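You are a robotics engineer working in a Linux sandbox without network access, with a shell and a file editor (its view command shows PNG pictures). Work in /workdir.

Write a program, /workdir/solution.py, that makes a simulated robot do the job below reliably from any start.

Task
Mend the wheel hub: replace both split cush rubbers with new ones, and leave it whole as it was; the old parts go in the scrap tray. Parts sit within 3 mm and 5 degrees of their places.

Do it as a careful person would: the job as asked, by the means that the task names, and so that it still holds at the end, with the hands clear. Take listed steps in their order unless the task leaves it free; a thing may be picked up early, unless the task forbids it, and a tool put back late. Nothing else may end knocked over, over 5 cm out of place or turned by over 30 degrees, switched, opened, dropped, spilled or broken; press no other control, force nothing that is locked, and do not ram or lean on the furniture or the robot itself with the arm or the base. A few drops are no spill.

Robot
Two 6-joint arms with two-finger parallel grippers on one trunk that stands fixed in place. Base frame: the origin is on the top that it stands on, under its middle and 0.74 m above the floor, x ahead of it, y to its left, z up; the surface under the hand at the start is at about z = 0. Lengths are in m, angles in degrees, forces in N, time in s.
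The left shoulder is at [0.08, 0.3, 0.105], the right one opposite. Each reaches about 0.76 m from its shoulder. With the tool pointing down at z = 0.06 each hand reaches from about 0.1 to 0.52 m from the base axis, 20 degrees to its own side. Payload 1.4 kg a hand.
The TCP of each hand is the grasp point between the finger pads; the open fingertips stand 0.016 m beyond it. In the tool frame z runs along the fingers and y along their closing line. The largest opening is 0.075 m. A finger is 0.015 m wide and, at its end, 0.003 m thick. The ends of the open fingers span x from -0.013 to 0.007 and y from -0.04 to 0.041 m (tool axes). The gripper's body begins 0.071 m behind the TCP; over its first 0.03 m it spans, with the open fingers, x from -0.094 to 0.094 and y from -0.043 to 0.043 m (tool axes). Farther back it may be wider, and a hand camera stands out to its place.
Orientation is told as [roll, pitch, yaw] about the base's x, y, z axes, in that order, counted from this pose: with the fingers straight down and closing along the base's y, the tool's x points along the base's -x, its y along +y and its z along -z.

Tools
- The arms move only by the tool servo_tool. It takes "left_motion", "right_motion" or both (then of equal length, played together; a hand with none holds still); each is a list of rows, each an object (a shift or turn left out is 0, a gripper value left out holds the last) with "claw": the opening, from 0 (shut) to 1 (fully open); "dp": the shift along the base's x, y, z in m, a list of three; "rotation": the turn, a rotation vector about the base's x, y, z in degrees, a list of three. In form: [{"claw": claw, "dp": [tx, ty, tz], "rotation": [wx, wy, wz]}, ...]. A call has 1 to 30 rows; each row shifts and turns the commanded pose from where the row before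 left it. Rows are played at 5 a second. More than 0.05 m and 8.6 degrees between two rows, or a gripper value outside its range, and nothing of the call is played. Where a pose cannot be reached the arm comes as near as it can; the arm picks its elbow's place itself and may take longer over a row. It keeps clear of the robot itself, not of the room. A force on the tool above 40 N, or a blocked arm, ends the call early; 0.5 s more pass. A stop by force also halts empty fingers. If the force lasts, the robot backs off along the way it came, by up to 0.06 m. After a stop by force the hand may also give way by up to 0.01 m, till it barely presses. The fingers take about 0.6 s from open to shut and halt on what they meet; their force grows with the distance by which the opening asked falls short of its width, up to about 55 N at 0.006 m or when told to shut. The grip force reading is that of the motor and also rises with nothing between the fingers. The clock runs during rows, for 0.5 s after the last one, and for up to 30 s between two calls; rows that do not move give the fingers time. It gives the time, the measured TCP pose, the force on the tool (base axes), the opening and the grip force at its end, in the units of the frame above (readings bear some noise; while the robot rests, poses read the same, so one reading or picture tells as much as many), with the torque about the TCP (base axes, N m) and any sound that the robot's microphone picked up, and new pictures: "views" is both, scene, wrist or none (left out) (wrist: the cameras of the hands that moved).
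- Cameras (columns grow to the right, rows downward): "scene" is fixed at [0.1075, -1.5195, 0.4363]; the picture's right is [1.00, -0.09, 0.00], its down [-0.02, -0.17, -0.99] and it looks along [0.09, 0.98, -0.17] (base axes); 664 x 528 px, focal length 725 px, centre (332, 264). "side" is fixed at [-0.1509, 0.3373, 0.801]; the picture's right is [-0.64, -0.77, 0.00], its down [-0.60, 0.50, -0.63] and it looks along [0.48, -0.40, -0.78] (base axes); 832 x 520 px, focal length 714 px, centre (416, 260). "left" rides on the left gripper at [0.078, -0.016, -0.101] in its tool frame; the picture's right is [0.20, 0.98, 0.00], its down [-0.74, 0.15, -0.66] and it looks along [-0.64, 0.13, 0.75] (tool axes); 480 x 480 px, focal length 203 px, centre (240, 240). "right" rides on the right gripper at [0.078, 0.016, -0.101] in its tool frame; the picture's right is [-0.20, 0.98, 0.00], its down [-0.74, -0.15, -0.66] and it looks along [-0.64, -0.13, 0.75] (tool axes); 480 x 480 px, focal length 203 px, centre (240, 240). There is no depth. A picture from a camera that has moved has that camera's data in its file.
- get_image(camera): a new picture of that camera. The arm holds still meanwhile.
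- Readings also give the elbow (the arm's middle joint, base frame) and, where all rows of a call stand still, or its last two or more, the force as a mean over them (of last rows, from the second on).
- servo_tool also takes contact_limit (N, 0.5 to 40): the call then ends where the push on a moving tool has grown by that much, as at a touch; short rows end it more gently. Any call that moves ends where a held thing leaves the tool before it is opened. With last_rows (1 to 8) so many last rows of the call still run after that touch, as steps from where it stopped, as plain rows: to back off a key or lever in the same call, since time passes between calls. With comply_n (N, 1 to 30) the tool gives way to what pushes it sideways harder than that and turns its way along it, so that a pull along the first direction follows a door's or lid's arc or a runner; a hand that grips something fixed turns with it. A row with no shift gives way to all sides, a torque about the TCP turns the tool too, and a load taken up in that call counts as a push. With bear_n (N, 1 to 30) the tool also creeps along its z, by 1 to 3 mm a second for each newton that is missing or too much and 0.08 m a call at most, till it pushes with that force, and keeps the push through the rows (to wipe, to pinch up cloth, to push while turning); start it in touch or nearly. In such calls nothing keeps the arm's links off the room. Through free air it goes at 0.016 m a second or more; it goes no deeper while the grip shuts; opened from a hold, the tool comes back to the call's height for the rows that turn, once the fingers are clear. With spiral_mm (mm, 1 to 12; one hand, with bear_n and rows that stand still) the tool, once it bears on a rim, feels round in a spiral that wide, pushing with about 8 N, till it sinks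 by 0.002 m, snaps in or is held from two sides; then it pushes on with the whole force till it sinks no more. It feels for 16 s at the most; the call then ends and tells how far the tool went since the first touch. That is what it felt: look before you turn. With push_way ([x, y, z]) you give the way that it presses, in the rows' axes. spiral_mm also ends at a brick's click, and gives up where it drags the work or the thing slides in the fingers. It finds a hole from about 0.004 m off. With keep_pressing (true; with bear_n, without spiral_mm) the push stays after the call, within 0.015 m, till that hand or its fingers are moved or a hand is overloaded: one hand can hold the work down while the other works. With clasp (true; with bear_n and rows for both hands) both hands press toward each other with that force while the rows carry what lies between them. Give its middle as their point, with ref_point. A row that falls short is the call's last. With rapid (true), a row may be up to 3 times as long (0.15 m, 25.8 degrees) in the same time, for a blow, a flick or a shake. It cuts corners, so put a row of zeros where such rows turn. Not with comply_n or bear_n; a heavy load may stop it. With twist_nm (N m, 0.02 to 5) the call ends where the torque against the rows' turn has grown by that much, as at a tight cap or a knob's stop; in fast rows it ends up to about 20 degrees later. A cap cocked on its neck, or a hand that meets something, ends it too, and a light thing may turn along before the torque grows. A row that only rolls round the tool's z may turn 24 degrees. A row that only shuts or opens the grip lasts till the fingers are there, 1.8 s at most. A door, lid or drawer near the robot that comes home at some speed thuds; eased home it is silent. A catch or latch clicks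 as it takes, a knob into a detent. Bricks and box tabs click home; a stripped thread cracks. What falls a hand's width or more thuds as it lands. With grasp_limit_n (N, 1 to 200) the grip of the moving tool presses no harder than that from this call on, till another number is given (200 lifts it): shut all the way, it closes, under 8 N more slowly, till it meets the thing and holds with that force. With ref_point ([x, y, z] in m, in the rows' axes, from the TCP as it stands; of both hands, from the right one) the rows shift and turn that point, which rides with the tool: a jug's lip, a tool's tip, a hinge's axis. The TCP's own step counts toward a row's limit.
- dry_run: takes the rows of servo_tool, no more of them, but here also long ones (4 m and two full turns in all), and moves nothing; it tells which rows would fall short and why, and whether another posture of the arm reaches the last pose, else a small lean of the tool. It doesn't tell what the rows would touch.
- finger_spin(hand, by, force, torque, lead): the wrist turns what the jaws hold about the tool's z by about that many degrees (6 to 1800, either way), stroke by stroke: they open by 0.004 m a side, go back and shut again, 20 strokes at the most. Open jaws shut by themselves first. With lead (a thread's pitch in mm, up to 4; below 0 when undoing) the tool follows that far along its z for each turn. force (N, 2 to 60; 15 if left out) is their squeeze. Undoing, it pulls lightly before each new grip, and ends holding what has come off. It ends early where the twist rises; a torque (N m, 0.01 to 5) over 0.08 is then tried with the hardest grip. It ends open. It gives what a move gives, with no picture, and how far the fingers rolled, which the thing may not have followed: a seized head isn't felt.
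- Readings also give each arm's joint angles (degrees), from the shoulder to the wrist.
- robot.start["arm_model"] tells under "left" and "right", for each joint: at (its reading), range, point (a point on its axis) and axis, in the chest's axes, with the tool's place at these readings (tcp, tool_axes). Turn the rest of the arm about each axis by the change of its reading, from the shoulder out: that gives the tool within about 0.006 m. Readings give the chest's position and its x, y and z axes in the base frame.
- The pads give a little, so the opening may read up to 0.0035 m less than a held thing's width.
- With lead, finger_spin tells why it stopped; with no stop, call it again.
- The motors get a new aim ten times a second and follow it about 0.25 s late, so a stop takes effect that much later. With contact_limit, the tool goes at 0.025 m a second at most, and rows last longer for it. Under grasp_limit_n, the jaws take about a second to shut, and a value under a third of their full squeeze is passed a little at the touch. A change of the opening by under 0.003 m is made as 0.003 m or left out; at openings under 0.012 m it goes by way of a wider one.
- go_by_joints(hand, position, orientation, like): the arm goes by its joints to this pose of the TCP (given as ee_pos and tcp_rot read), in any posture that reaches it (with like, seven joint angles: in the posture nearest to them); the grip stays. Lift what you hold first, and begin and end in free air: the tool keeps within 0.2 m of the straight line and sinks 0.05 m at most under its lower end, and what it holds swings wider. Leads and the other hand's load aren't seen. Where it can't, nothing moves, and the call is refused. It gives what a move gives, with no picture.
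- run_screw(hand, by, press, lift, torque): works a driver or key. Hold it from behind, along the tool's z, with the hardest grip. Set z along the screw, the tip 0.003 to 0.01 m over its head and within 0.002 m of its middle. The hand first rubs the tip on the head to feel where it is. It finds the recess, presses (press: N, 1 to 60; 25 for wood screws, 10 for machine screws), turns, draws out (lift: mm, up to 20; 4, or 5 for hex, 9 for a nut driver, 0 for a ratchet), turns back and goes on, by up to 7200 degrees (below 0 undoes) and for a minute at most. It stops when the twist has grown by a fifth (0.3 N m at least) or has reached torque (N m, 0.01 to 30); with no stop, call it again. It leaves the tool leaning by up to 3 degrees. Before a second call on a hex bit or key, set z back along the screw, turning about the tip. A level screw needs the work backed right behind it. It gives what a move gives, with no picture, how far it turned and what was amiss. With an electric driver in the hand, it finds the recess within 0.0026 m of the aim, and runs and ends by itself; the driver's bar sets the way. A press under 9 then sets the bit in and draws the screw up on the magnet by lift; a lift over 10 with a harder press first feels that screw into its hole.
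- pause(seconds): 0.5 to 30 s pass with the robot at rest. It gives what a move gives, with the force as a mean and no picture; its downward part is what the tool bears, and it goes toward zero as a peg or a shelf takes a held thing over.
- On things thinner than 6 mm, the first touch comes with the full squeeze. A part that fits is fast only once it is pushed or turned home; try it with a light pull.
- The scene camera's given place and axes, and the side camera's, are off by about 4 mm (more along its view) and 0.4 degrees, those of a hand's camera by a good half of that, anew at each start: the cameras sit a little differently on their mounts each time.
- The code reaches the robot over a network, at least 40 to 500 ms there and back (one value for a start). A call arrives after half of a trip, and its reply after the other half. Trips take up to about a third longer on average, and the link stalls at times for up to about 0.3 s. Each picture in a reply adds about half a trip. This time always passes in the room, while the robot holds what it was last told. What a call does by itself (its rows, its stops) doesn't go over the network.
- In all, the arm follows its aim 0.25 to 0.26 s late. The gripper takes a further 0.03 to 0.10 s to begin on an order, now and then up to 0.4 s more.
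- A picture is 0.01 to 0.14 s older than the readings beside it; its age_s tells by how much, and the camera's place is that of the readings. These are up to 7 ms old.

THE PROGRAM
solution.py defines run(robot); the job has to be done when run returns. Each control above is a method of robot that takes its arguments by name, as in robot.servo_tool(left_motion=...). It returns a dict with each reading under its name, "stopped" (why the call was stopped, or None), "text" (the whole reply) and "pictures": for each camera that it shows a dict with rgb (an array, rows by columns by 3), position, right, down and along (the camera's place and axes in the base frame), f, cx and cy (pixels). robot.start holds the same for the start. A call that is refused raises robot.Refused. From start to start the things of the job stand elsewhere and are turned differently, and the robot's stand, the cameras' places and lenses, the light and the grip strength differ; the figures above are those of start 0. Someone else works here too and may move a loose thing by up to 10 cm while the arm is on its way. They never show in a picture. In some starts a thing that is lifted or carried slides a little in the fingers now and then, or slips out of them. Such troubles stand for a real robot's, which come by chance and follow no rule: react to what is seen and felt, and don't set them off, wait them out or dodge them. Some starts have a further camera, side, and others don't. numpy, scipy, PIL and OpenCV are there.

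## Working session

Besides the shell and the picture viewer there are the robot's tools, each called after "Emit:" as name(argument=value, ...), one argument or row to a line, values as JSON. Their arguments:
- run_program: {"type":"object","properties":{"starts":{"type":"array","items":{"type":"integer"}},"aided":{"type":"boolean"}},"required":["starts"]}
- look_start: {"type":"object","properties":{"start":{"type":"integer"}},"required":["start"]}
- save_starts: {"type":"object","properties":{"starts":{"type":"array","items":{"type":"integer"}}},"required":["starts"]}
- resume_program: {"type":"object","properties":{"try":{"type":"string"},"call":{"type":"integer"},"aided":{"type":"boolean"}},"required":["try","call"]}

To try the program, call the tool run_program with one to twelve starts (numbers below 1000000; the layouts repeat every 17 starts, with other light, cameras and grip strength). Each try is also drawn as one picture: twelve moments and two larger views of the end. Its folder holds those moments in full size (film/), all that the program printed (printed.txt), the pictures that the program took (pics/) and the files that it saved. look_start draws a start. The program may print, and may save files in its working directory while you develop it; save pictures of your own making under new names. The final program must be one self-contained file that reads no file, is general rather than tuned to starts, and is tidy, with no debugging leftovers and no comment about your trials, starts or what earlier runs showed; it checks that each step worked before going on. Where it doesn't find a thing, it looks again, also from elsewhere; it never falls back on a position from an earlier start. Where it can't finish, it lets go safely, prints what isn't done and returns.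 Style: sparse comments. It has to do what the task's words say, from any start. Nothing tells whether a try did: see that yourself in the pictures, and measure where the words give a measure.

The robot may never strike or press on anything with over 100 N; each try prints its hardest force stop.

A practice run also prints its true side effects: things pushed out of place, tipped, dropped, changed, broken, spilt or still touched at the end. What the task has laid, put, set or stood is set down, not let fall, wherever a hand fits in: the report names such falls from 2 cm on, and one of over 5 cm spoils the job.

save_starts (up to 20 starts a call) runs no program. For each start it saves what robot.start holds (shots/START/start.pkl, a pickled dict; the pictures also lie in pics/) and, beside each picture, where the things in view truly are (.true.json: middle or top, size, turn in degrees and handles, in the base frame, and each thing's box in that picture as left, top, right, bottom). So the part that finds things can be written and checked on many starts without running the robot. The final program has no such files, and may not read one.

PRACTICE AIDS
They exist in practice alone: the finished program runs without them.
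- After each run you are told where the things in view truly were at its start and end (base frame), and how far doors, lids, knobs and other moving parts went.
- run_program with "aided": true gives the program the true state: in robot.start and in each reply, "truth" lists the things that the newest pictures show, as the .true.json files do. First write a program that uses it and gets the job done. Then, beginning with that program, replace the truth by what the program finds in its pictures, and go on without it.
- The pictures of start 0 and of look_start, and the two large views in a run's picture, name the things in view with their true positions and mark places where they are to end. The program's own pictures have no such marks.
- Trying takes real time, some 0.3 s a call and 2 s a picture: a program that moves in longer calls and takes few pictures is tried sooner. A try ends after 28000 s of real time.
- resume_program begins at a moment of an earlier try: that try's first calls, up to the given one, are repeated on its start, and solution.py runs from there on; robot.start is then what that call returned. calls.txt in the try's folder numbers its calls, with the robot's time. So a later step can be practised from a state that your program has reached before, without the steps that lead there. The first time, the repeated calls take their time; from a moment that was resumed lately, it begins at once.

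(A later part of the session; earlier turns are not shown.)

```bash
cd /workdir; cat src/7_bench.py
```

```text
PERCHES = [(40, 0.22, 0.22, 25), (45, 0.17, 0.18, 5), (-25, 0.17, 0.18, 10), (95, 0.15, 0.18, 5),
           (5, 0.22, 0.22, 25), (70, 0.22, 0.22, 25), (-95, 0.15, 0.18, 5)]
NEAREST_WALL, WINDOW_GAP = 0.45, 0.085  # A window stands past the left edge of the bench.
YAWS = np.arange(-180, 180, 10) * DEG


class Bench(Planner):
    """What is known of the things on the bench, and the ways of looking at them."""

    def __init__(self, robot):
        super().__init__([Arm(robot, "left"), Arm(robot, "right")])
        self.robot, self.calibration = robot, Calibration(self.arms)
        self.hub = self.carrier = self.tray = None
        self.bare = np.zeros(BENCH.shape[:2], bool)
        self.kinds, self.closed, self.last_look = [None] * 5, True, np.zeros(3)

    def add(self, kind, T):
        self.things.append(Thing(kind, T))
        return self.things[-1]

    @property
    def wheel(self):
        return (self.hub, self.carrier) if self.closed else (self.hub,)

    def seat(self, number):
        return self.hub.T @ pose(SEATS[number])

    def in_tray(self, place):
        return (np.abs(apply(inv(self.tray.T), place)[:2]) < TRAY_HALF).all()

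    def scrapped(self):
        return [thing for thing in self.lying("split") if self.in_tray(thing.middle)]

    def lying(self, kind):
        return [thing for thing in self.things if thing.kind == kind and all(thing is not arm.load for arm in self.arms)]

    def loose(self, kind):
        return [thing for thing in self.lying(kind) if thing not in self.scrapped()]

    def free(self, place):
        P = np.r_[place, 0.005]
        bases = any(abs(P[0] - arm.nominal.base[0]) < 0.05 and abs(P[1] - arm.nominal.base[1]) < 0.115 for arm in self.arms)
        return not bases and to_mast(P) > 0.01 and all(thing.distance(P) > 0.005 for thing in self.things)

    def travel(self, arm, q, opening=None, look=True):
        route = self.route(arm, q, max(arm.width, opening or 0))
        if route is None:
            raise Retry("there is no clear way for the arm")
        way = arm.follow(route, opening=None if arm.load else opening, look=look)
        if norm((arm.read - arm.nominal.tool(q))[:3, 3]) > 0.02:
            arm.follow([way[max(0, norm(way - arm.q, axis=1).argmin() - 4)]])
            raise Retry("the arm did not get where it was sent")

    def hover(self, arm, goal, height, opening=None, look=True):
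        other = self.arms[arm is self.arms[0]]
        if norm(other.q - other.home) > 0.15:
            self.travel(other, other.home, look=False)
        self.travel(arm, within_range(arm.chain.joints(raised(goal, height))), opening, look)

    def sure(self, views):
        """The views whose cameras' places are well known."""
        return [view for view in views if view.arm is None or self.calibration.count(view.arm)]

    def view(self, arm):
        return self.see_load(arm) if arm.load else arm.look()

    def look_at(self, point, arms=None):
        """A view of this point from above, from another side than the last time."""
        options = []
        for arm in arms or self.arms:
            yaw, lean = lattice(YAWS, [20 * DEG, 32 * DEG]).T
            goals = stance(point, yaw, lean, (0.033, 0, 0.09))
            stale = 3 * ramp(goals[:, :3, 0] @ self.last_look, 0.5, 1)
            cost, goal = self.best(arm, goals, 0, OPEN, (), stale + 20 * lean)
            options.append((cost + norm((arm.T - goal)[:3, 3]), arm, goal))
        cost, arm, goal = min(options, key=lambda option: option[0])
        if not np.isfinite(cost):
            raise Retry("no arm gets a view from above")
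        self.last_look = goal[:3, 0]
        self.hover(arm, goal, 0, OPEN)
        return self.view(arm)

    def look_round(self, wanted, found, views=(), perches=PERCHES):
        """Look from more and more places until the views show what is wanted."""
        views = list(views)
        for perch in perches:
            for arm in self.arms:
                q = arm.chain.perch(*perch)
                if self.gaps(arm, q, OPEN, alone=True).min() > 0.02:
                    with contextlib.suppress(Retry):
                        self.hover(arm, arm.chain.tool(q), 0, OPEN)
                        views.append(self.view(arm))
            self.bare |= bare_bench(views)
            if found(views):
                return views
        raise Stuck(f"the {wanted} is not to be seen")

    def survey(self):
        fixed = [View(picture) for name, picture in self.robot.start["pictures"].items() if name not in ("left", "right")]
        first, views = [arm.look() for arm in self.arms], []
        for arm in self.arms:
            up = within_range(arm.chain.joints(raised(arm.T, max(0, 0.16 - arm.T[2, 3]))))
            arm.home = arm.chain.perch(0, *PERCHES[0][1:])
            arm.follow([up, arm.home, arm.chain.perch(*PERCHES[0])], look=True)
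            views.append(arm.look())
        views = fixed + views
        wall = self.add("wall", pose(Y * NEAREST_WALL))
        if not self.spot_carrier(views):
            views = self.look_round("hub", self.spot_carrier, views, PERCHES[1:])
        for view in first + views[len(fixed):]:
            view.T = view.arm.chain.tool(view.q) @ view.mount
        wall.T = pose(Y * max(bench_end(self.sure(first + views)) + WINDOW_GAP, NEAREST_WALL))
        for arm in self.arms:
            homes = np.array([arm.chain.perch(azimuth, 0.2, 0.21, 25) for azimuth in range(-35, 20, 5)])
            centres, radii = arm.chain.balls(homes, hand_balls(arm.side, OPEN))
            arm.home = homes[np.argmax((wall.distance(centres) - radii).min(1) > 0.07)]
        say("  wall", wall.T[1, 3], self.arms[0].home / DEG)  # dbg
        if not self.spot_leaflet(first + views[len(fixed):]):
            views = self.look_round("leaflet", self.spot_leaflet, views, PERCHES[1:])
        if not self.spot_tray(views):
            views = self.look_round("tray", self.spot_tray, views, PERCHES[1:])
        self.look_round("pair of new rubbers", lambda views: self.spot_loose(views, "good", 2), views, PERCHES[1:])

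    def plausible(self, view, T):
        """Whether this can be the carrier itself and not one of its pictures on the leaflet."""
        rise = apply(T, Z * PLATE_Z)[2] - PLATE_Z
        return amid_bench(view, T, PLATE_Z) and (abs(rise) < 0.04 and tilt_of(T) < 14 * DEG or not self.closed and -0.07 < rise < 0.05)

    def spot_carrier(self, views):
        first, found, heights = self.carrier is None, [], (0,) if self.closed else (-PIN_Z, 0)
        for view in views[-2:]:
            guesses = [(guess, height) for some in ([view], views) for height in heights
                       for guess in spot(some, CARRIER_DISC, height)]
            for guess, height in found[-1:] + guesses:
                T = find_carrier(view, guess, (0.03, 0.06))
                if T is not None and self.plausible(view, T):
                    T = nearest_turn(T, found[0][0]) if found else T
                    found.append((self.calibration.learn(view, T, Z * PLATE_Z, PLATE_Z + height, unmoved=first), height))
                    break
        if found:
            T = found[-1][0]
            if first:
                self.carrier, self.hub = self.add("carrier", T), self.add("hub", T)
            self.carrier.T = nearest_turn(T, self.carrier.T)
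            if self.closed:
                self.hub.T = self.carrier.T
        return bool(found)

    def spot_hub(self, views):
        for view in views[-2:]:
            for guess in spot([view], HUB_DISC) + spot(views, HUB_DISC):
                T = find_hub(view, guess, (0.03,))
                if T is not None and amid_bench(view, T, FLANGE_Z):
                    self.hub.T, self.kinds = nearest_turn(T, self.hub.T), [None] * 5
                    return True
        return False

    def spot_leaflet(self, views):
        T = find_leaflet([view for view in views if view.arm], self.hub.T)
        return T is not None and self.add("leaflet", T)

    def spot_tray(self, views):
        T = find_tray(views, self.tray.T if self.tray else None)
        if T is None:
            return False
        self.tray = self.tray or self.add("tray", T)
        T = T @ pose(R=spin(Z, np.pi * (T[:3, 0] @ self.tray.T[:3, 0] < 0)))
        for thing in self.scrapped():
            thing.T = T @ inv(self.tray.T) @ thing.T
        self.tray.T = T
        return True

    def spot_loose(self, views, kind, count):
        """Note the pieces of this kind that are on the bench or in the tray; tells whether there are so many."""
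        self.things = [thing for thing in self.things if thing not in self.loose(kind)]
        for ground, floor in (("bench", 0), ("red", TRAY_FLOOR)):
            for place, score in spot_pieces(views, kind, ground, self.sure(views)):
                say("      spot", ground, place, round(score, 2), self.free(place))  # dbg
                if score > 0.6 and self.free(place) and self.in_tray(np.r_[place, 0]) == bool(floor) and len(self.lying(kind)) < count:
                    self.add(kind, upright(place, floor))
        return len(self.lying(kind)) == count

    def see_carrier(self, view, learn=True):
        T = find_carrier(view, self.carrier.T)
        if T is None:
            self.carrier.missing = True
            raise Retry("the carrier is not in sight")
        if learn and view.share(apply(T, CARRIER)) > 0.6:
            T = self.calibration.learn(view, T, Z * PLATE_Z, PLATE_Z - PIN_Z * (not self.closed))
        say("      share", round(view.share(apply(T, CARRIER)), 2))  # dbg
        self.carrier.T = T
        if self.closed:
            self.hub.T = T
        return T

    def see_hub(self, view):
        if self.closed:
            return self.see_carrier(view, learn=not view.arm.load)
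        T = track_hub(view, self.hub.T, self.kinds) if any(self.kinds) else None
        if T is None:
            T = find_hub(view, self.hub.T)
            if T is None:
                self.hub.missing = True
                raise Retry("the hub is not in sight")
        self.hub.T = T if view.arm.load else self.calibration.learn(view, T, Z * FACE_Z, FACE_Z)
        return self.hub.T

    def see_piece(self, arm, piece):
        T = find_piece(arm.look(), piece.middle, piece.kind, "red" if self.in_tray(piece.middle) else "bench", 0.13)
        if T is None:
            self.things.remove(piece)
            raise Retry(f"the {piece} is not in sight")
        return pose(apply(T, MIDDLE), turn(swing(piece.T[:3, 2], T[:3, 2])) @ piece.T[:3, :3]) @ pose(-MIDDLE)

    def see_load(self, arm, fresh=False):
        """Measure how the thing sits in the fingers. Gives the view with that thing marked as hidden."""
        view, T = arm.look(), arm.T @ arm.hold
        if arm.load is self.carrier:
            T = find_carrier(view, T, (0.015, 0.03))
            if T is None:
                raise Unseen("the carrier is not seen in the fingers")
        else:
            T = track_held(view, T, squashed(arm), arm.load.kind, fresh)
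        view.cover(apply(T, CARRIER if arm.load is self.carrier else RUBBER * 1.05))
        arm.load.T, arm.hold = T, inv(arm.T) @ T
        say("      hold", brief(arm.hold), "world", brief(T))  # dbg
        return view


def squashed(arm):
    """The shape of the piece that the fingers squeeze."""
    across, shape = inv(arm.hold)[:3, 1], PIECES[arm.load.kind][2]
    return shape - np.outer(shape @ across, across) * max(0, 1 - (arm.width + 0.0007) / np.ptp(shape[:, 0]))
```

```bash
cd /workdir; cat src/8_job.py
```

```text
LEANS = np.array([0, 8, 16, 26, 38]) * DEG
RUBBER_GAP, CARRIER_GAP, GRIP_DEPTH = 0.042, 0.06, 0.0105
WIDTHS = {"good": (0.019, 0.033), "split": (0.019, 0.033), "spacer": (0.019, 0.04), "carrier": (0.042, 0.056)}
CARRIER_SQUEEZE = 0.039  # Full force on the boss, yet never so narrow as to pinch the spacer.
TWIST, PUSH_LEAN, RELAY_COST = 10 * DEG, 20 * DEG, 4.0


def onto(tool, hold, target):
    """The tool pose, turned as little as can be, that stands a held piece on the target."""
    T = pose(R=turn(swing((tool @ hold)[:3, 2], target[:3, 2]))) @ tool
    return pose(apply(target, MIDDLE) - apply(T @ hold, MIDDLE)) @ T


def resting(hold, places, yaws):
    """Tool poses that rest a held piece on these places, as upright as a lean of the tool allows."""
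    lean = swing(DOWN @ hold[:3, 2], Z)
    R = turn(lean * min(1, LEANS[-1] / max(norm(lean), 1e-6)) * (norm(lean) < 70 * DEG)) @ DOWN
    tilt = norm(swing(R @ hold[:3, 2], Z))
    rise = RUBBER_H / 2 * np.cos(tilt) + RUBBER_R * np.sin(tilt)
    return (pose(places[:, None] + Z * rise, spin(Z, yaws) @ R) @ pose(-apply(hold, MIDDLE))).reshape(-1, 4, 4)


class Job(Bench):
    checked = begun = spacer_home = False
    refits = 0

    def seize(self, arm, thing, grip, see, heights, opening):
        """Come down on a thing, looking at each height. grip is the tool pose for where it is thought to be."""
        local, up = inv(thing.T) @ grip, thing.T[:3, 2] if thing is self.carrier else Z
        self.hover(arm, pose(up * heights[0]) @ grip, 0, opening)
        for height in heights[1:] + (0,):
            planned, thing.T = thing.T, see()
            if norm((thing.T - planned)[:3, 3]) > 0.02 or norm(rotvec(thing.T[:3, :3] @ planned[:3, :3].T)) > 15 * DEG:
                raise Retry(f"the {thing} is not where it was thought to be")
            if height:
                arm.glide(pose(up * height) @ thing.T @ local, look=True)
        arm.settle(thing.T @ local, 0.0012, contact_limit=12)
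        if norm((arm.T - thing.T @ local)[:3, 3]) > 0.004:
            raise Retry(f"the fingers did not get round the {thing}")
        arm.grip(CARRIER_SQUEEZE if thing is self.carrier else 0)
        if not WIDTHS[thing.kind][0] < arm.width < WIDTHS[thing.kind][1]:
            arm.grip(opening)
            raise Empty(f"the fingers did not close on the {thing}")
        arm.load, arm.hold, arm.pushes = thing, inv(arm.T) @ thing.T, 0
        arm.grasped = arm.hold  # dbg
        if thing not in self.things:
            self.things.append(thing)

    def let_go(self, arm, rise):
        thing, arm.load = arm.load, None
        thing.T = arm.T @ arm.hold
        arm.grip(CARRIER_GAP if thing is self.carrier else RUBBER_GAP)
        arm.glide(raised(arm.T, rise), look=True)

    def leave_in_seat(self, arm):
        arm.ease()
        self.things.remove(arm.load)
        self.let_go(arm, 0.03)

    def take_carrier(self):
        T = self.carrier.T
        yaw, lean = lattice(yaw_of(T) + np.arange(40) * FIFTH / 8, LEANS).T
        grips = T @ stance(Z * 0.094, yaw - yaw_of(T), lean, TIP - 0.002 * X)
        over_hub = norm((T - self.hub.T)[:2, 3]) < 0.15
        options = []
        for arm in self.arms:
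            cost = 4 * lean + 0.5 * np.abs(wrap(yaw - yaw_of(T) - np.pi, FIFTH))
            if self.checked:
                cost += self.rate(arm, self.hub.T @ inv(T) @ grips, (0, 0.035), CARRIER_GAP, (self.hub, self.carrier))
            cost, grip = self.best(arm, grips, 0.04, CARRIER_GAP, (self.carrier, self.hub)[:1 + over_hub], cost)
            if np.isfinite(cost) and not self.checked:
                cost += self.parking(arm, inv(grip) @ T)[0]
            options.append((cost, arm, grip))
        cost, arm, grip = min(options, key=lambda option: option[0])
        say("  take carrier", arm.name, [round(float(o[0]), 2) for o in options], (arm.chain.joints(grip) / DEG).round())  # dbg
        if not np.isfinite(cost):
            raise Retry("no arm reaches the carrier")
        if self.checked:
            self.hover(arm, self.hub.T @ inv(T) @ grip, 0.025, OPEN)
            self.see_hub(arm.look())
        self.seize(arm, self.carrier, grip, lambda: self.see_carrier(arm.look()), (0.05, 0.016), CARRIER_GAP)
        self.closed = False
        goal = pose(self.carrier.T[:3, 2] * 0.036) @ arm.T
        arm.glide(goal, pace=0.006)
        say("  lift", arm.force)  # dbg
        arm.glide(goal, look=True)
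        self.see_load(arm)

    def open_places(self, radius, spacing, skip):
        """Bare places on the bench for a thing of this radius, near the hub, and their costs."""
        room = cv2.distanceTransform(np.pad(self.bare, 1).astype(np.uint8), cv2.DIST_L2, 5)[1:-1:spacing, 1:-1:spacing] * CELL
        P, room = BENCH[::spacing, ::spacing][room > radius], room[room > radius]
        gap = np.min([thing.distance(P) - (thing.kind == "good") * 0.025 for thing in self.things if thing is not skip], 0)
        cost = 3 * norm(P - self.hub.T[:3, 3], axis=1) + 2 * ramp(np.minimum(gap, room + 0.01), radius + 0.045, radius) ** 2
        order = np.argsort(cost)
        order = order[gap[order] > radius][:120]
        return P[order], cost[order]

    def parking(self, arm, hold):
        P, cost = self.open_places(0.09, 4, self.carrier)
        if not len(P):
            return np.inf, None
        out = np.arctan2(*(P - arm.chain.base)[:, 1::-1].T)
        yaw = out[:, None] + np.array([0, -30, 30, -60, 60]) * DEG - yaw_of(inv(hold) @ pose(R=DOWN))
        places = pose(P[:, None] - Z * PIN_Z, spin(Z, yaw)).reshape(-1, 4, 4)
        return self.best(arm, places @ inv(hold), 0.09, CARRIER_GAP, (self.carrier,), np.repeat(cost, 5))

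    def park(self, arm):
        cost, goal = self.parking(arm, arm.hold)
        if not np.isfinite(cost):
            raise Retry("there is no room for the carrier")
        place = goal @ arm.hold
        say("  park", brief(place), round(cost, 2))  # dbg
        self.hover(arm, goal, 0.03)
        with contextlib.suppress(Unseen):
            self.see_load(arm)
        arm.glide(raised(place @ inv(arm.hold), 0.011))
        hanging = min(arm.force[2], -4)
        for _ in range(7):
            arm.shift(-0.004 * Z, look=False)
            if arm.force[2] > hanging + 9:
                break
        say("  down", round(1000 * (arm.T @ arm.hold - place)[2, 3], 1), arm.force)  # dbg
        arm.ease()
        self.let_go(arm, 0.06)
        self.see_carrier(arm.look())

    def inspect(self, arms=None):
        view = self.look_at(apply(self.hub.T, Z * (PLATE_Z if self.closed else FACE_Z)), arms)
        if self.closed:
            self.spacer_home = spacer_seated(view, self.see_hub(view))
            return view
        seen = pocket_kinds(view, self.see_hub(view))
        say("  pockets", seen, self.kinds)  # dbg
        known = self.kinds
        self.kinds = [None if old and new and old != new else new or old for old, new in zip(known, seen)]
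        if any(old and not new for old, new in zip(known, self.kinds)):
            raise Retry("a pocket does not show what it should hold")
        if not self.begun and None not in self.kinds and (self.kinds.count("split"), self.kinds.count("good")) != (2, 3):
            self.kinds = [None] * 5
            raise Retry("the pockets do not show two split and three good rubbers")
        return view

    def vacant(self):
        return [BOSS] if self.closed else [pocket for pocket in range(5) if self.kinds[pocket] == "empty"]

    def destinations(self, kind):
        if kind != "split":
            return [self.seat(number) for number in self.vacant()]
        places = [self.tray.T @ pose((x, 0, TRAY_FLOOR)) for x in (0.028, -0.028, 0.042, -0.042)]
        return [T for T in places if all(thing.distance(T[:3, 3]) > 0.025 for thing in self.scrapped())][:2]

    def grasp(self, piece, skip, targets):
        """The cheapest arm and tool pose for taking a piece that is then to go to one of the targets."""
        axis, to_fit = piece.T[:3, 2], piece.kind != "split"
        options = []
        for arm, lean in itertools.product(self.arms, LEANS):
            if abs(axis[2]) > 0.7:
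                tip = Z * (RUBBER_H / 2 - GRIP_DEPTH + 0.004 * np.sin(lean))
                grips = pose(piece.middle, turn(swing(Z, axis))) @ stance(tip, YAWS, lean, TIP)
                places = np.vstack([stance(apply(T, MIDDLE + tip), YAWS, lean, TIP) for T in targets])
                onward = self.best(arm, places, 0.045, RUBBER_GAP, self.wheel + (piece,))[0] + 4 * lean
                onward += RELAY_COST * (to_fit and lean > PUSH_LEAN)
            else:
                yaw, tilt = lattice(np.arctan2(axis[1], axis[0]) + [0, np.pi], [lean, -lean]).T
                grips = stance(piece.middle, yaw, tilt, 0.011 * Z)
                onward = 4 * (LEANS[-1] - lean if to_fit else lean)
            cost, grip = self.best(arm, grips, 0.045, RUBBER_GAP, skip)
            options.append((cost + min(onward, RELAY_COST + lean), arm, grip))
        cost, arm, grip = min(options, key=lambda option: option[0])
        say("  grasp", piece, arm.name, round(cost, 2), "lean", round(tilt_of(grip @ pose(R=DOWN)) / DEG), (arm.chain.joints(grip) / DEG).round())  # dbg
        if not np.isfinite(cost):
            raise Retry(f"no arm reaches the {piece}")
        return arm, grip

    def pull(self, pocket, proud=0.0):
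        rubber = Thing(self.kinds[pocket], raised(self.seat(pocket), proud))
        arm, grip = self.grasp(rubber, (self.hub,), self.destinations(rubber.kind) or [rubber.T])

        def see():
            self.see_hub(arm.look())
            return raised(self.seat(pocket), proud)

        self.seize(arm, rubber, grip, see, (0.045, 0.016), RUBBER_GAP)
        start, self.kinds[pocket], self.begun = arm.T, None, True
        for _ in range(8):
            arm.wriggle(0.007 * (arm.force[2] > -10), TWIST, 24)
            say("   pull", round((arm.T - start)[2, 3] * 1000, 1), arm.force)  # dbg
            if (arm.T - start)[2, 3] > 0.016:
                break
        else:
            self.leave_in_seat(arm)
            raise Retry(f"the {rubber} does not come out")
        arm.glide(raised(start, 0.045), pace=0.006, look=True)
        self.kinds[pocket] = "empty"
        self.see_hub(self.see_load(arm, fresh=True))

    def pick(self, piece):
        arm, grip = self.grasp(piece, (piece,), self.destinations(piece.kind))
        if self.calibration.count(arm) < 3:
            self.inspect([arm])
        self.seize(arm, piece, grip, lambda: self.see_piece(arm, piece), (0.09, 0.02), RUBBER_GAP)
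        self.see_load(arm, fresh=True)
        arm.glide(raised(arm.T, 0.06), look=True)
        self.see_load(arm)

    def set_down(self, arm, goal):
        arm.glide(raised(goal, 0.04))
        arm.glide(raised(goal, 0.008), contact_limit=12)
        if arm.stopped and (arm.T - goal)[2, 3] > 0.018:
            arm.glide(raised(goal, 0.06))
            raise Retry(f"something is in the way of the {arm.load}")
        arm.glide(raised(goal, -0.003), pace=0.005, contact_limit=6)
        self.let_go(arm, 0.07)

    def set_aside(self, arm):
        piece = arm.load
        P, cost = self.open_places(0.035, 5, piece)
        goals = resting(arm.hold, P, YAWS[::3])
        cost, goal = self.best(arm, goals, 0.06, RUBBER_GAP, (piece,), np.repeat(cost, len(YAWS[::3])))
        say("  set aside", brief(goal), round(cost, 2))  # dbg
        if not np.isfinite(cost):
            raise Retry(f"there is no room for the {piece}")
        self.hover(arm, goal, 0.06, look=False)
        self.set_down(arm, goal)
        piece.T = self.see_piece(arm, piece)

    def dump(self, arm):
        rubber = arm.load

        def plan():
            places = np.array([T[:3, 3] for T in self.destinations("split")])
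            goals = resting(arm.hold, places, YAWS)
            return self.best(arm, goals, 0.045, RUBBER_GAP, (rubber,), 0.5 * norm(goals[:, :3, 0] - arm.T[:3, 0], axis=1))

        cost, goal = plan()
        if not np.isfinite(cost):
            return self.set_aside(arm)
        self.hover(arm, goal, 0.07)
        before, hold = self.tray.T, arm.hold
        if not self.spot_tray([self.see_load(arm)]):
            self.tray.missing = True
            raise Retry("the tray is not in sight")
        if norm((self.tray.T - before)[:3, 3]) > 0.015 or abs(yaw_of(inv(before) @ self.tray.T)) > 10 * DEG:
            raise Retry("the tray is not where it was thought to be")
        self.set_down(arm, pose((self.tray.T - before)[:3, 3] + apply(goal @ hold, MIDDLE) - apply(goal @ arm.hold, MIDDLE)) @ goal)
        places = spot_pieces([arm.look()], "split", "red")
        say("  in tray", [(place.round(3), round(score, 2)) for place, score in places], rubber.middle)  # dbg
        if not any(norm(place - rubber.middle[:2]) < 0.03 for place, _ in places):
            self.things.remove(rubber)
            raise Retry("the split rubber is not seen in the tray")

    def press(self, arm, height_now, twist, firm, most):
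        """Push the load down until it is home or the push is at its most. Gives the height that is left."""
        height = height_now()
        for _ in range(12):
            arm.wriggle(-np.clip((most - arm.force[2]) / 5000, 0.0015, 0.005), twist * (height > 0.003), 8)
            before, height = height, height_now()
            say("   push", len(RECORDS) - 2, round(height * 1000, 1), arm.force, tr(arm))  # dbg
            if height < -0.003 or before - height < 0.0006 and arm.force[2] > (firm if height < 0.002 else most - 4):
                break
        return height

    def note(self, number, kind):
        if number != BOSS:
            self.kinds[number] = kind

    def insert(self, arm):
        lean = norm(swing(arm.hold[:3, 2], Z))
        options = [(*self.best(arm, resting(arm.hold, self.seat(number)[None, :3, 3], YAWS), 0.045, RUBBER_GAP,
                               self.wheel + (arm.load,)), number) for number in self.vacant()]
        cost, goal, number = min(options, key=lambda option: option[0])
        say("  insert", number, round(cost, 2), round(lean / DEG))  # dbg
        if cost + 3 * lean > RELAY_COST + 1 or lean > PUSH_LEAN or arm.pushes > 1:
            return self.set_aside(arm)

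        def offset():
            view, held = arm.look(), arm.T @ arm.hold
            view.cover(apply(held, RUBBER * 1.05))
            self.see_hub(view)
            return apply(held, MIDDLE) - apply(self.seat(number), MIDDLE)

        self.hover(arm, goal, 0.045)
        planned, mouth = self.hub.T, (BOSS_Z if number == BOSS else FACE_Z) - SEATS[number, 2]
        if norm((self.see_hub(self.see_load(arm)) - planned)[:3, 3]) > 0.02:
            raise Retry("the hub is not where it was thought to be")
        arm.glide(raised(onto(arm.T, arm.hold, self.seat(number)), mouth + 0.0114), look=True)
        off = offset()
        for height in (0.0064, 0.0034, 0.0024):
            arm.shift(Z * (mouth + height) - off)
            off = offset()
            say("   line", len(RECORDS) - 2, (np.r_[arm.T[:3, :2].T @ (off * (1, 1, 0)), off[2]] * 1000).round(1), tr(arm))  # dbg
            if norm(off[:2]) < 0.0012:
                break
        self.note(number, None)
        arm.pushes += 1
        arm.wriggle(mouth - 0.0066 - off[2], TWIST, 24, radius=0.0022)
        off = offset()
        say("   entry", len(RECORDS) - 2, (np.r_[arm.T[:3, :2].T @ (off * (1, 1, 0)), off[2]] * 1000).round(1), tr(arm), arm.force)  # dbg
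        if off[2] > mouth - 0.0016 or self.press(arm, lambda: offset()[2], TWIST, 17, 33) > 0.006:
            self.note(number, "empty")
            raise Retry(f"the {arm.load} does not go into its seat")
        self.leave_in_seat(arm)
        self.note(number, "good")
        view = arm.look()  # dbg
        self.see_hub(view)  # dbg
        say("  seat error", round(1000 * seat_height(view, self.seat(number)), 1))  # dbg

    def check_hub(self):
        """See that all five rubbers are home; one that stands out in two views is fitted anew."""
        heights = np.full(5, np.inf)
        for _ in range(2):
            if heights.max() > 0.0022:
                view = self.inspect()
                heights = np.minimum(heights, [seat_height(view, self.seat(pocket)) for pocket in range(5)])
                say("  seat errors", (1000 * heights).round(1))  # dbg
        heights[np.isinf(heights)] = 0
        if heights.max() > 0.0022 and self.refits < 2:
            self.refits += 1
            return self.pull(heights.argmax(), heights.max())
        self.checked = True

    def mount(self, arm):
        place = self.hub.T

        def height_now():
            self.see_load(arm)
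            heights = apply(inv(place) @ self.carrier.T, POCKETS + Z * PIN_Z)[:, 2] - PIN_Z
            return heights.mean() if np.ptp(heights) < 0.003 else heights.max()

        self.checked = False
        self.hover(arm, place @ inv(arm.hold), 0.035)
        for radius in (0, 0.002, 0.004):
            self.see_load(arm)
            arm.settle(raised(place @ inv(arm.hold), 0.025))
            arm.wriggle(-0.013, 0, 16 if radius else 4, radius)
            height = height_now()
            say("  mount", radius, round(height * 1000, 1), arm.force)  # dbg
            if height < 0.0185:
                height = self.press(arm, height_now, 0, 3, 18)
                break
            arm.shift(0.016 * Z)
        if abs(height) > 0.003:
            raise Retry("the pins do not go home in the rubbers")
        arm.ease()
        self.let_go(arm, 0.05)
        view = arm.look()
        T = inv(place) @ self.see_carrier(view, learn=False)
        say("  carrier", brief(T, PLATE_Z))  # dbg
        if abs(apply(T, Z * PLATE_Z)[2] - PLATE_Z) > 0.0028 or tilt_of(T) > 2.5 * DEG:
            raise Retry("the carrier does not sit home")
        self.checked = self.closed = True
        self.spacer_home = spacer_seated(view, self.carrier.T)

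    def clear_boss(self):
        """Feel for a spacer that is cocked in the boss, and lay it on the bench."""
        place = pose(SEATS[BOSS] - 0.005 * Z)
        spacer = Thing("spacer", self.hub.T @ place)
        arm, grip = self.grasp(spacer, self.wheel, [spacer.T])
        self.seize(arm, spacer, grip, lambda: self.see_hub(arm.look()) @ place, (0.05, 0.025), CARRIER_GAP)
        arm.glide(raised(arm.T, 0.04), pace=0.006)
        self.set_aside(arm)

    def restore_spacer(self, arm):
        if arm:
            return self.insert(arm)
        if self.loose("spacer"):
            return self.pick(self.loose("spacer")[0])
        views = [self.inspect() for _ in range(2) if not self.spacer_home]
        if not self.spacer_home and not self.spot_loose(views, "spacer", 1):
            try:
                self.clear_boss()
            except Empty:
                self.seek("spacer", 1)

    def seek(self, kind, count):
        views = [self.inspect()]
        if not self.spot_loose(views, kind, count):
            with contextlib.suppress(Retry):
                views.append(self.look_at(self.tray.T[:3, 3] + Z * TRAY_H))
            self.look_round("spacer" if kind == "spacer" else f"missing {kind} rubber", lambda views: self.spot_loose(views, kind, count), views)

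    def step(self):
        """Do the next thing that is due."""
        arm = next((arm for arm in self.arms if arm.load), None)
        if arm and arm.load is self.carrier:
            return self.mount(arm) if self.checked else self.park(arm)
        for thing, found in ((self.carrier, self.spot_carrier), (self.hub, self.spot_hub), (self.tray, self.spot_tray)):
            if thing.missing:
                self.look_round(thing, found)
                thing.missing = False
                return None
        if self.closed and self.checked:
            return self.restore_spacer(arm)
        if not arm and norm((self.carrier.T - self.hub.T)[:2, 3]) < 0.15:
            return self.take_carrier()
        if None in self.kinds:
            return self.inspect([arm] if arm else None)
        if SKIP:  # dbg
            return self.take_carrier() if self.checked else self.check_hub()  # dbg
        if arm:
            return self.dump(arm) if arm.load.kind == "split" else self.insert(arm)
        for kind, count in (("split", 2 - self.kinds.count("split")), ("good", 5 - self.kinds.count("good"))):
            if len(self.lying(kind)) < count:
                return self.seek(kind, count)
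        if self.loose("split"):
            return self.pick(self.loose("split")[0])
        if "split" in self.kinds:
            return self.pull(self.kinds.index("split"))
        if "empty" in self.kinds:
            return self.pick(self.loose("good")[0])
        return self.take_carrier() if self.checked else self.check_hub()

    def note_drop(self):
        arm = next(arm for arm in self.arms if arm.load)
        thing, arm.load = arm.load, None
        self.checked = self.closed and self.checked
        arm.grip(CARRIER_GAP if thing is self.carrier else RUBBER_GAP)
        arm.glide(raised(arm.T, np.clip(0.17 - arm.T[2, 3], 0, 0.05)), look=True)
        if thing is self.carrier:
            thing.missing = not self.spot_carrier([arm.look()])
        else:
            self.things.remove(thing)
            self.kinds = [None if kind == "empty" else kind for kind in self.kinds]

    def back_off(self, arm):
        """Rise straight out of whatever the hand or its load is in."""
        for _ in range(4):
            if self.gaps(arm, arm.q, arm.width).min() > 0.004:
                break
            if arm.load in (None, self.carrier):
                arm.shift(0.015 * Z, look=False)
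            else:
                arm.wriggle(0.015, TWIST, 16)

    def attempt(self):
        try:
            self.step()
        except Retry as trouble:
            say("!", len(RECORDS) - 2, trouble)  # dbg
            self.setbacks += 1
            for arm in self.arms:
                self.back_off(arm)
            if self.setbacks > 10:
                raise Stuck(trouble)

    def work(self):
        self.survey()
        furthest = 0
        for _ in range(100):
            try:
                self.attempt()
            except Dropped:
                say("!", len(RECORDS) - 2, "dropped")  # dbg
                self.note_drop()
            if self.closed and self.checked and self.spacer_home:
                return
            progress = len(self.scrapped()) + self.kinds.count("good")
            if progress > furthest:
                furthest, self.setbacks = progress, 0
        raise Stuck("the job makes no headway")

    def withdraw(self):
        """Put down whatever is held and take both hands clear."""
        for arm in self.arms:
            with contextlib.suppress(Retry, Dropped):
                if arm.load:
                    self.park(arm) if arm.load is self.carrier else self.set_aside(arm)
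            with contextlib.suppress(Dropped):
                if arm.load:
                    arm.glide(raised(arm.T, -arm.T[2, 3]), contact_limit=8)
                    self.let_go(arm, 0.06)
            arm.load = None
            with contextlib.suppress(Retry):
                self.travel(arm, arm.home, look=False)

    def undone(self):
        split = 2 - len(self.scrapped()) if self.tray else 2
        open_pockets = 5 - self.kinds.count("good") if self.begun else 2
        return ([f"{split} split rubber(s) not in the scrap tray"] * (split > 0)
                + [f"{open_pockets} pocket(s) without a good rubber"] * (open_pockets > 0)
                + ["the carrier is not back on the hub"] * (not self.closed)
                + ["the spacer is not seen in the carrier"] * (self.closed and self.checked and not self.spacer_home))


def run(robot):
    job = Job(robot)
    try:
        job.work()
    except Exception as reason:
        import traceback  # dbg
        say("  trace", traceback.format_exc()[-600:])  # dbg
        print(f"Not finished ({reason}):", "; ".join(job.undone()))
    job.withdraw()
    finish(robot)  # dbg
```

```bash
cd /workdir; cat t_replay.py; cat sm.py; cat ed.py
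```

```text
"""replays the first two calls of recorded runs through survey()"""
import sys,glob,os,pickle,util,time,multiprocessing as mp
import solution as S, numpy as np
from solution import *
class End(Exception): pass
class Robot:
    def __init__(s,d):
        R,_=pickle.load(open(d+'/log.pkl','rb')); s.R=R[2:4]; s.d=d; s.n=0
        s.start=dict(R[0][1],pictures={f.split('_')[-1][:-4]:util.load(f[:-4]) for f in glob.glob(d+'/pics/000_*.png')})
    def servo_tool(s,**k):
        if s.n>=2: raise End
        name,r=s.R[s.n]; s.n+=1
        return dict(r,pictures={name:util.load(glob.glob(f'{s.d}/pics/00[1-3]_{name}.png')[0][:-4])})
def one(d):
    cv2.setNumThreads(1); S.keep=lambda *a:None; S.LINES.clear(); t=time.time()
    r=Robot(d); job=Job(r); st='done'
    job.look_round0=job.look_round
    def lr(wanted,found,views=(),perches=None):
        job.bare|=bare_bench(views)
        if not found(list(views)): raise End(wanted)
    job.look_round=lr
    try: job.survey()
    except End as e: st='more:'+str(e)
    tr={}
    for t_ in r.start['truth']+r.R[0][1]['truth']+r.R[1][1]['truth']:
        if 'centre' in t_: tr.setdefault(t_['name'],set()).add(tuple(t_['centre']))
    err=lambda P,name:round(1000*min(norm(np.array(c[:2])-P[:2]) for c in tr[name]))
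    out=[d[5:],st,[job.calibration.count(a) for a in job.arms]]
    if job.carrier: out+=['carrier',err(job.carrier.middle,'sprocket carrier')]
    if job.tray: out+=['tray',err(job.tray.T[:3,3],'scrap tray')]
    for t_ in job.things:
        if t_.kind=='leaflet': out+=['leaf',err(apply(t_.T,X*.0965),'wheel hub leaflet')]
        if t_.kind=='good': out+=['r',err(t_.middle,'cush rubber')]
    return ' '.join(map(str,out+[round(time.time()-t)]))
if __name__=='__main__':
    ds={}
    for d in sorted(glob.glob('runs/0[1-9][0-9]_start*')):
        if int(d[5:8])>=int(sys.argv[1]) and os.path.exists(d+'/log.pkl'): ds[int(d.split('start')[1].split('_')[0])]=d
    with mp.Pool(2) as p:
        for l in p.imap(one,[ds[k] for k in sorted(ds)]): print(l,flush=True)
import sys,glob,re
for pre in sys.argv[1:]:
  for d in sorted(glob.glob(f'runs/{pre}*'),key=lambda d:(d[:8],int(d.split('start')[1].split('_')[0]))):
    print('==',d)
    for l in open(d+'/log.txt'):
        if not l.startswith('    '): print(re.sub(r' +',' ',l.rstrip()).replace('[ ','[').replace(', ',' ').replace('np.float64','').replace('array','')[:170])
def sub(f,a,b,n=1):
    f=[x for x in __import__('glob').glob(f'src/{f}*')][0]
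    s=open(f).read(); assert a in s,(f,a); open(f,'w').write(s.replace(a,b,n))
def between(f,a,b,new):
    f=[x for x in __import__('glob').glob(f'src/{f}*')][0]
    s=open(f).read(); i=s.index(a); j=s.index(b,i+1) if b else len(s); open(f,'w').write(s[:i]+new+s[j:])
```

```bash
cd /workdir; cat src/9_dbg.py | head -130; ls runs | tail -20
```

```text
import pickle, os, time
np.set_printoptions(precision=4, suppress=True, linewidth=200)
QUIET = ["      pocket"]
RECORDS, VIEWS, LINES = [], [], []
TRUTH = {}


def say(*a):
    LINES.append(" ".join(str(x) for x in a))
    if str(a[0]).startswith("!"):
        print(*a)


def brief(T, z=0.0):
    return f"{(apply(T, Z * z) * 1000).round(1)} rot {np.degrees(rotvec(T[:3, :3])).round(1)}"


def record(arm, reply):
    RECORDS.append((arm.name, {k: v for k, v in reply.items() if k != "pictures"}))
    n = arm.name
    say(f"    [{len(RECORDS) - 2}] t {reply.get('time')} {n} {reply[n + '_ee_pos']} {reply[n + '_tcp_rot']} F {reply[n + '_force']} w {reply[n + '_gripper_width']} {reply[n + '_grasp_force']}",
        str(reply.get("stopped") or "")[:150], reply.get("sound") or "")
    if reply.get("stopped") and "as much as was asked" not in reply["stopped"] or reply.get("sound"):
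        say("   note", len(RECORDS) - 2, str(reply.get("stopped"))[:160], reply.get("sound"))
    if reply.get("truth") and arm.load is not None and arm.grasped is not None:
        want = {"spacer": "axle spacer", "good": "cush rubber", "split": "split cush rubber", "carrier": "sprocket carrier"}[arm.load.kind]
        G = arm.T @ arm.grasped
        p = apply(G, Z * 0.082 if arm.load.kind == "carrier" else MIDDLE)
        near = sorted((norm(np.array(t["centre"]) - p), i) for i, t in enumerate(reply["truth"]) if t["name"] == want and "centre" in t)
        if near:
            t = reply["truth"][near[0][1]]
            d = (np.array(t["centre"]) - p) * 1000
            if abs(d[2]) > 4 + 5 * (arm.load.kind == "carrier") or abs(t["tilt"] - tilt_of(G) / DEG) > 4:
                say("   SLIDE", len(RECORDS) - 2, want, (arm.T[:3, :3].T @ d).round(1), "tilt", t["tilt"], round(tilt_of(G) / DEG), "w", arm.width)
    if reply.get("truth"):
        new = [f"{t['name'][:7]} {t['centre']} {t['yaw']} {t['tilt']}" for t in reply["truth"] if "centre" in t and any(k in t["name"] for k in ("cush", "carrier", "spacer", "wheel hub", "tray")) and "leaflet" not in t["name"]]
        fresh = [t for t in new if t not in TRUTH]
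        TRUTH.update({t: 1 for t in new})
        if fresh:
            say("      TRUTH", "; ".join(fresh))


def keep(arm, view):
    VIEWS.append((len(RECORDS) - 2, arm.name, view, arm.T, arm.width))
    if len(VIEWS) > 12:
        flush(len(VIEWS) - 12)


def flush(upto):
    for i in range(upto):
        if VIEWS[i] is not None:
            n, name, view, T, width = VIEWS[i]
            cv2.imwrite(f"o{n:03d}_{name}.jpg", overlay(view, 2, 3)[..., ::-1], [cv2.IMWRITE_JPEG_QUALITY, 85])
            KEPT.append(dict(n=n, name=name, T=view.T, tool=T, width=width, position=view.picture["position"]))
            VIEWS[i] = None


KEPT = []


def finish(robot):
    last = robot.get_image(camera="scene")
    END = last.get("truth")
    say("    END", END)
    flush(len(VIEWS))
    open("log.txt", "w").write("\n".join(LINES) + "\n")
    pickle.dump((RECORDS, KEPT), open("log.pkl", "wb"))


def overlay(view, k=2, last=3):
    im = cv2.resize(np.clip(255 * (np.asarray(view.picture["rgb"]) / 255) ** 0.8, 0, 255).astype(np.uint8), None, fx=k, fy=k, interpolation=cv2.INTER_CUBIC)
    hid = cv2.resize(view.open, None, fx=k, fy=k, interpolation=cv2.INTER_NEAREST) < 0.5
    im[..., 2][hid] = np.minimum(255, im[..., 2][hid].astype(int) + 45)
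    for uv, ok in getattr(view, "drawn", [])[-last:]:
        for u, o in zip((uv + 0.5) * k - 0.5, ok):
            if np.abs(u).max() < 5000:
                cv2.circle(im, (int(round(u[0])), int(round(u[1]))), 1, (0, 255, 0) if o else (255, 0, 255), -1)
    return im



def tr(arm):
    for name, r in RECORDS[::-1][:1]:
        for t in r.get("truth") or []:
            if t["name"] in ("cush rubber", "axle spacer") and norm(np.array(t["centre"]) - apply(arm.T @ arm.hold, MIDDLE)) < 0.02:
                return f"true z {t['centre'][2] * 1000 - 62:.0f} tilt {t['tilt']}"
            if "carrier" in t["name"] and arm.load.kind == "carrier":
                return f"true {t['centre']} tilt {t['tilt']}"


INJECT, PLAN = [], None


def inject(arm, rows, options):
    """Opens the fingers for a moment during a carry."""
    global PLAN
    if PLAN is None:
        rng = np.random.default_rng(int(abs(sum(arm.robot.start["left_ee_pos"]) + 3 * sum(arm.robot.start["right_tcp_rot"])) * 1e4) + SEED)
        PLAN = [[kind, int(rng.uniform(lo, hi))] for kind, lo, hi in INJECT]
    import inspect
    if arm.load is None or "contact_limit" in options or len(rows) < 4 or any(f.function in ("wriggle", "shift") for f in inspect.stack()[:6]):
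        return rows
    for plan in PLAN:
        if plan[0] == arm.load.kind and plan[1] >= 0:
            k, plan[1] = plan[1], plan[1] - len(rows)
            if k < len(rows):
                k = min(k, 24)
                rows = [dict(r) for r in rows[:k + 3]]
                rows[k]["claw"] = (arm.width + 0.012) / OPEN
                rows += [{"dp": [0, 0, 0]}] * (k + 3 - len(rows)) + [{"claw": 0.039 / OPEN * (plan[0] == "carrier")}, {"dp": [0, 0, 0]}]
                say("! inject", len(RECORDS) - 1, plan[0], [f.function for f in inspect.stack()[3:7]], k)
                options["views"] = "wrist"
                break
    return rows


SEED = SKIP = 0
027_start71
027_start72
027_start73
027_start74
028_start75
028_start76
028_start77
028_start78
028_start79
028_start80
028_start81
028_start82
028_start83
028_start84
029_start75
029_start76
029_start79
029_start82
029_start85
029_start86
```

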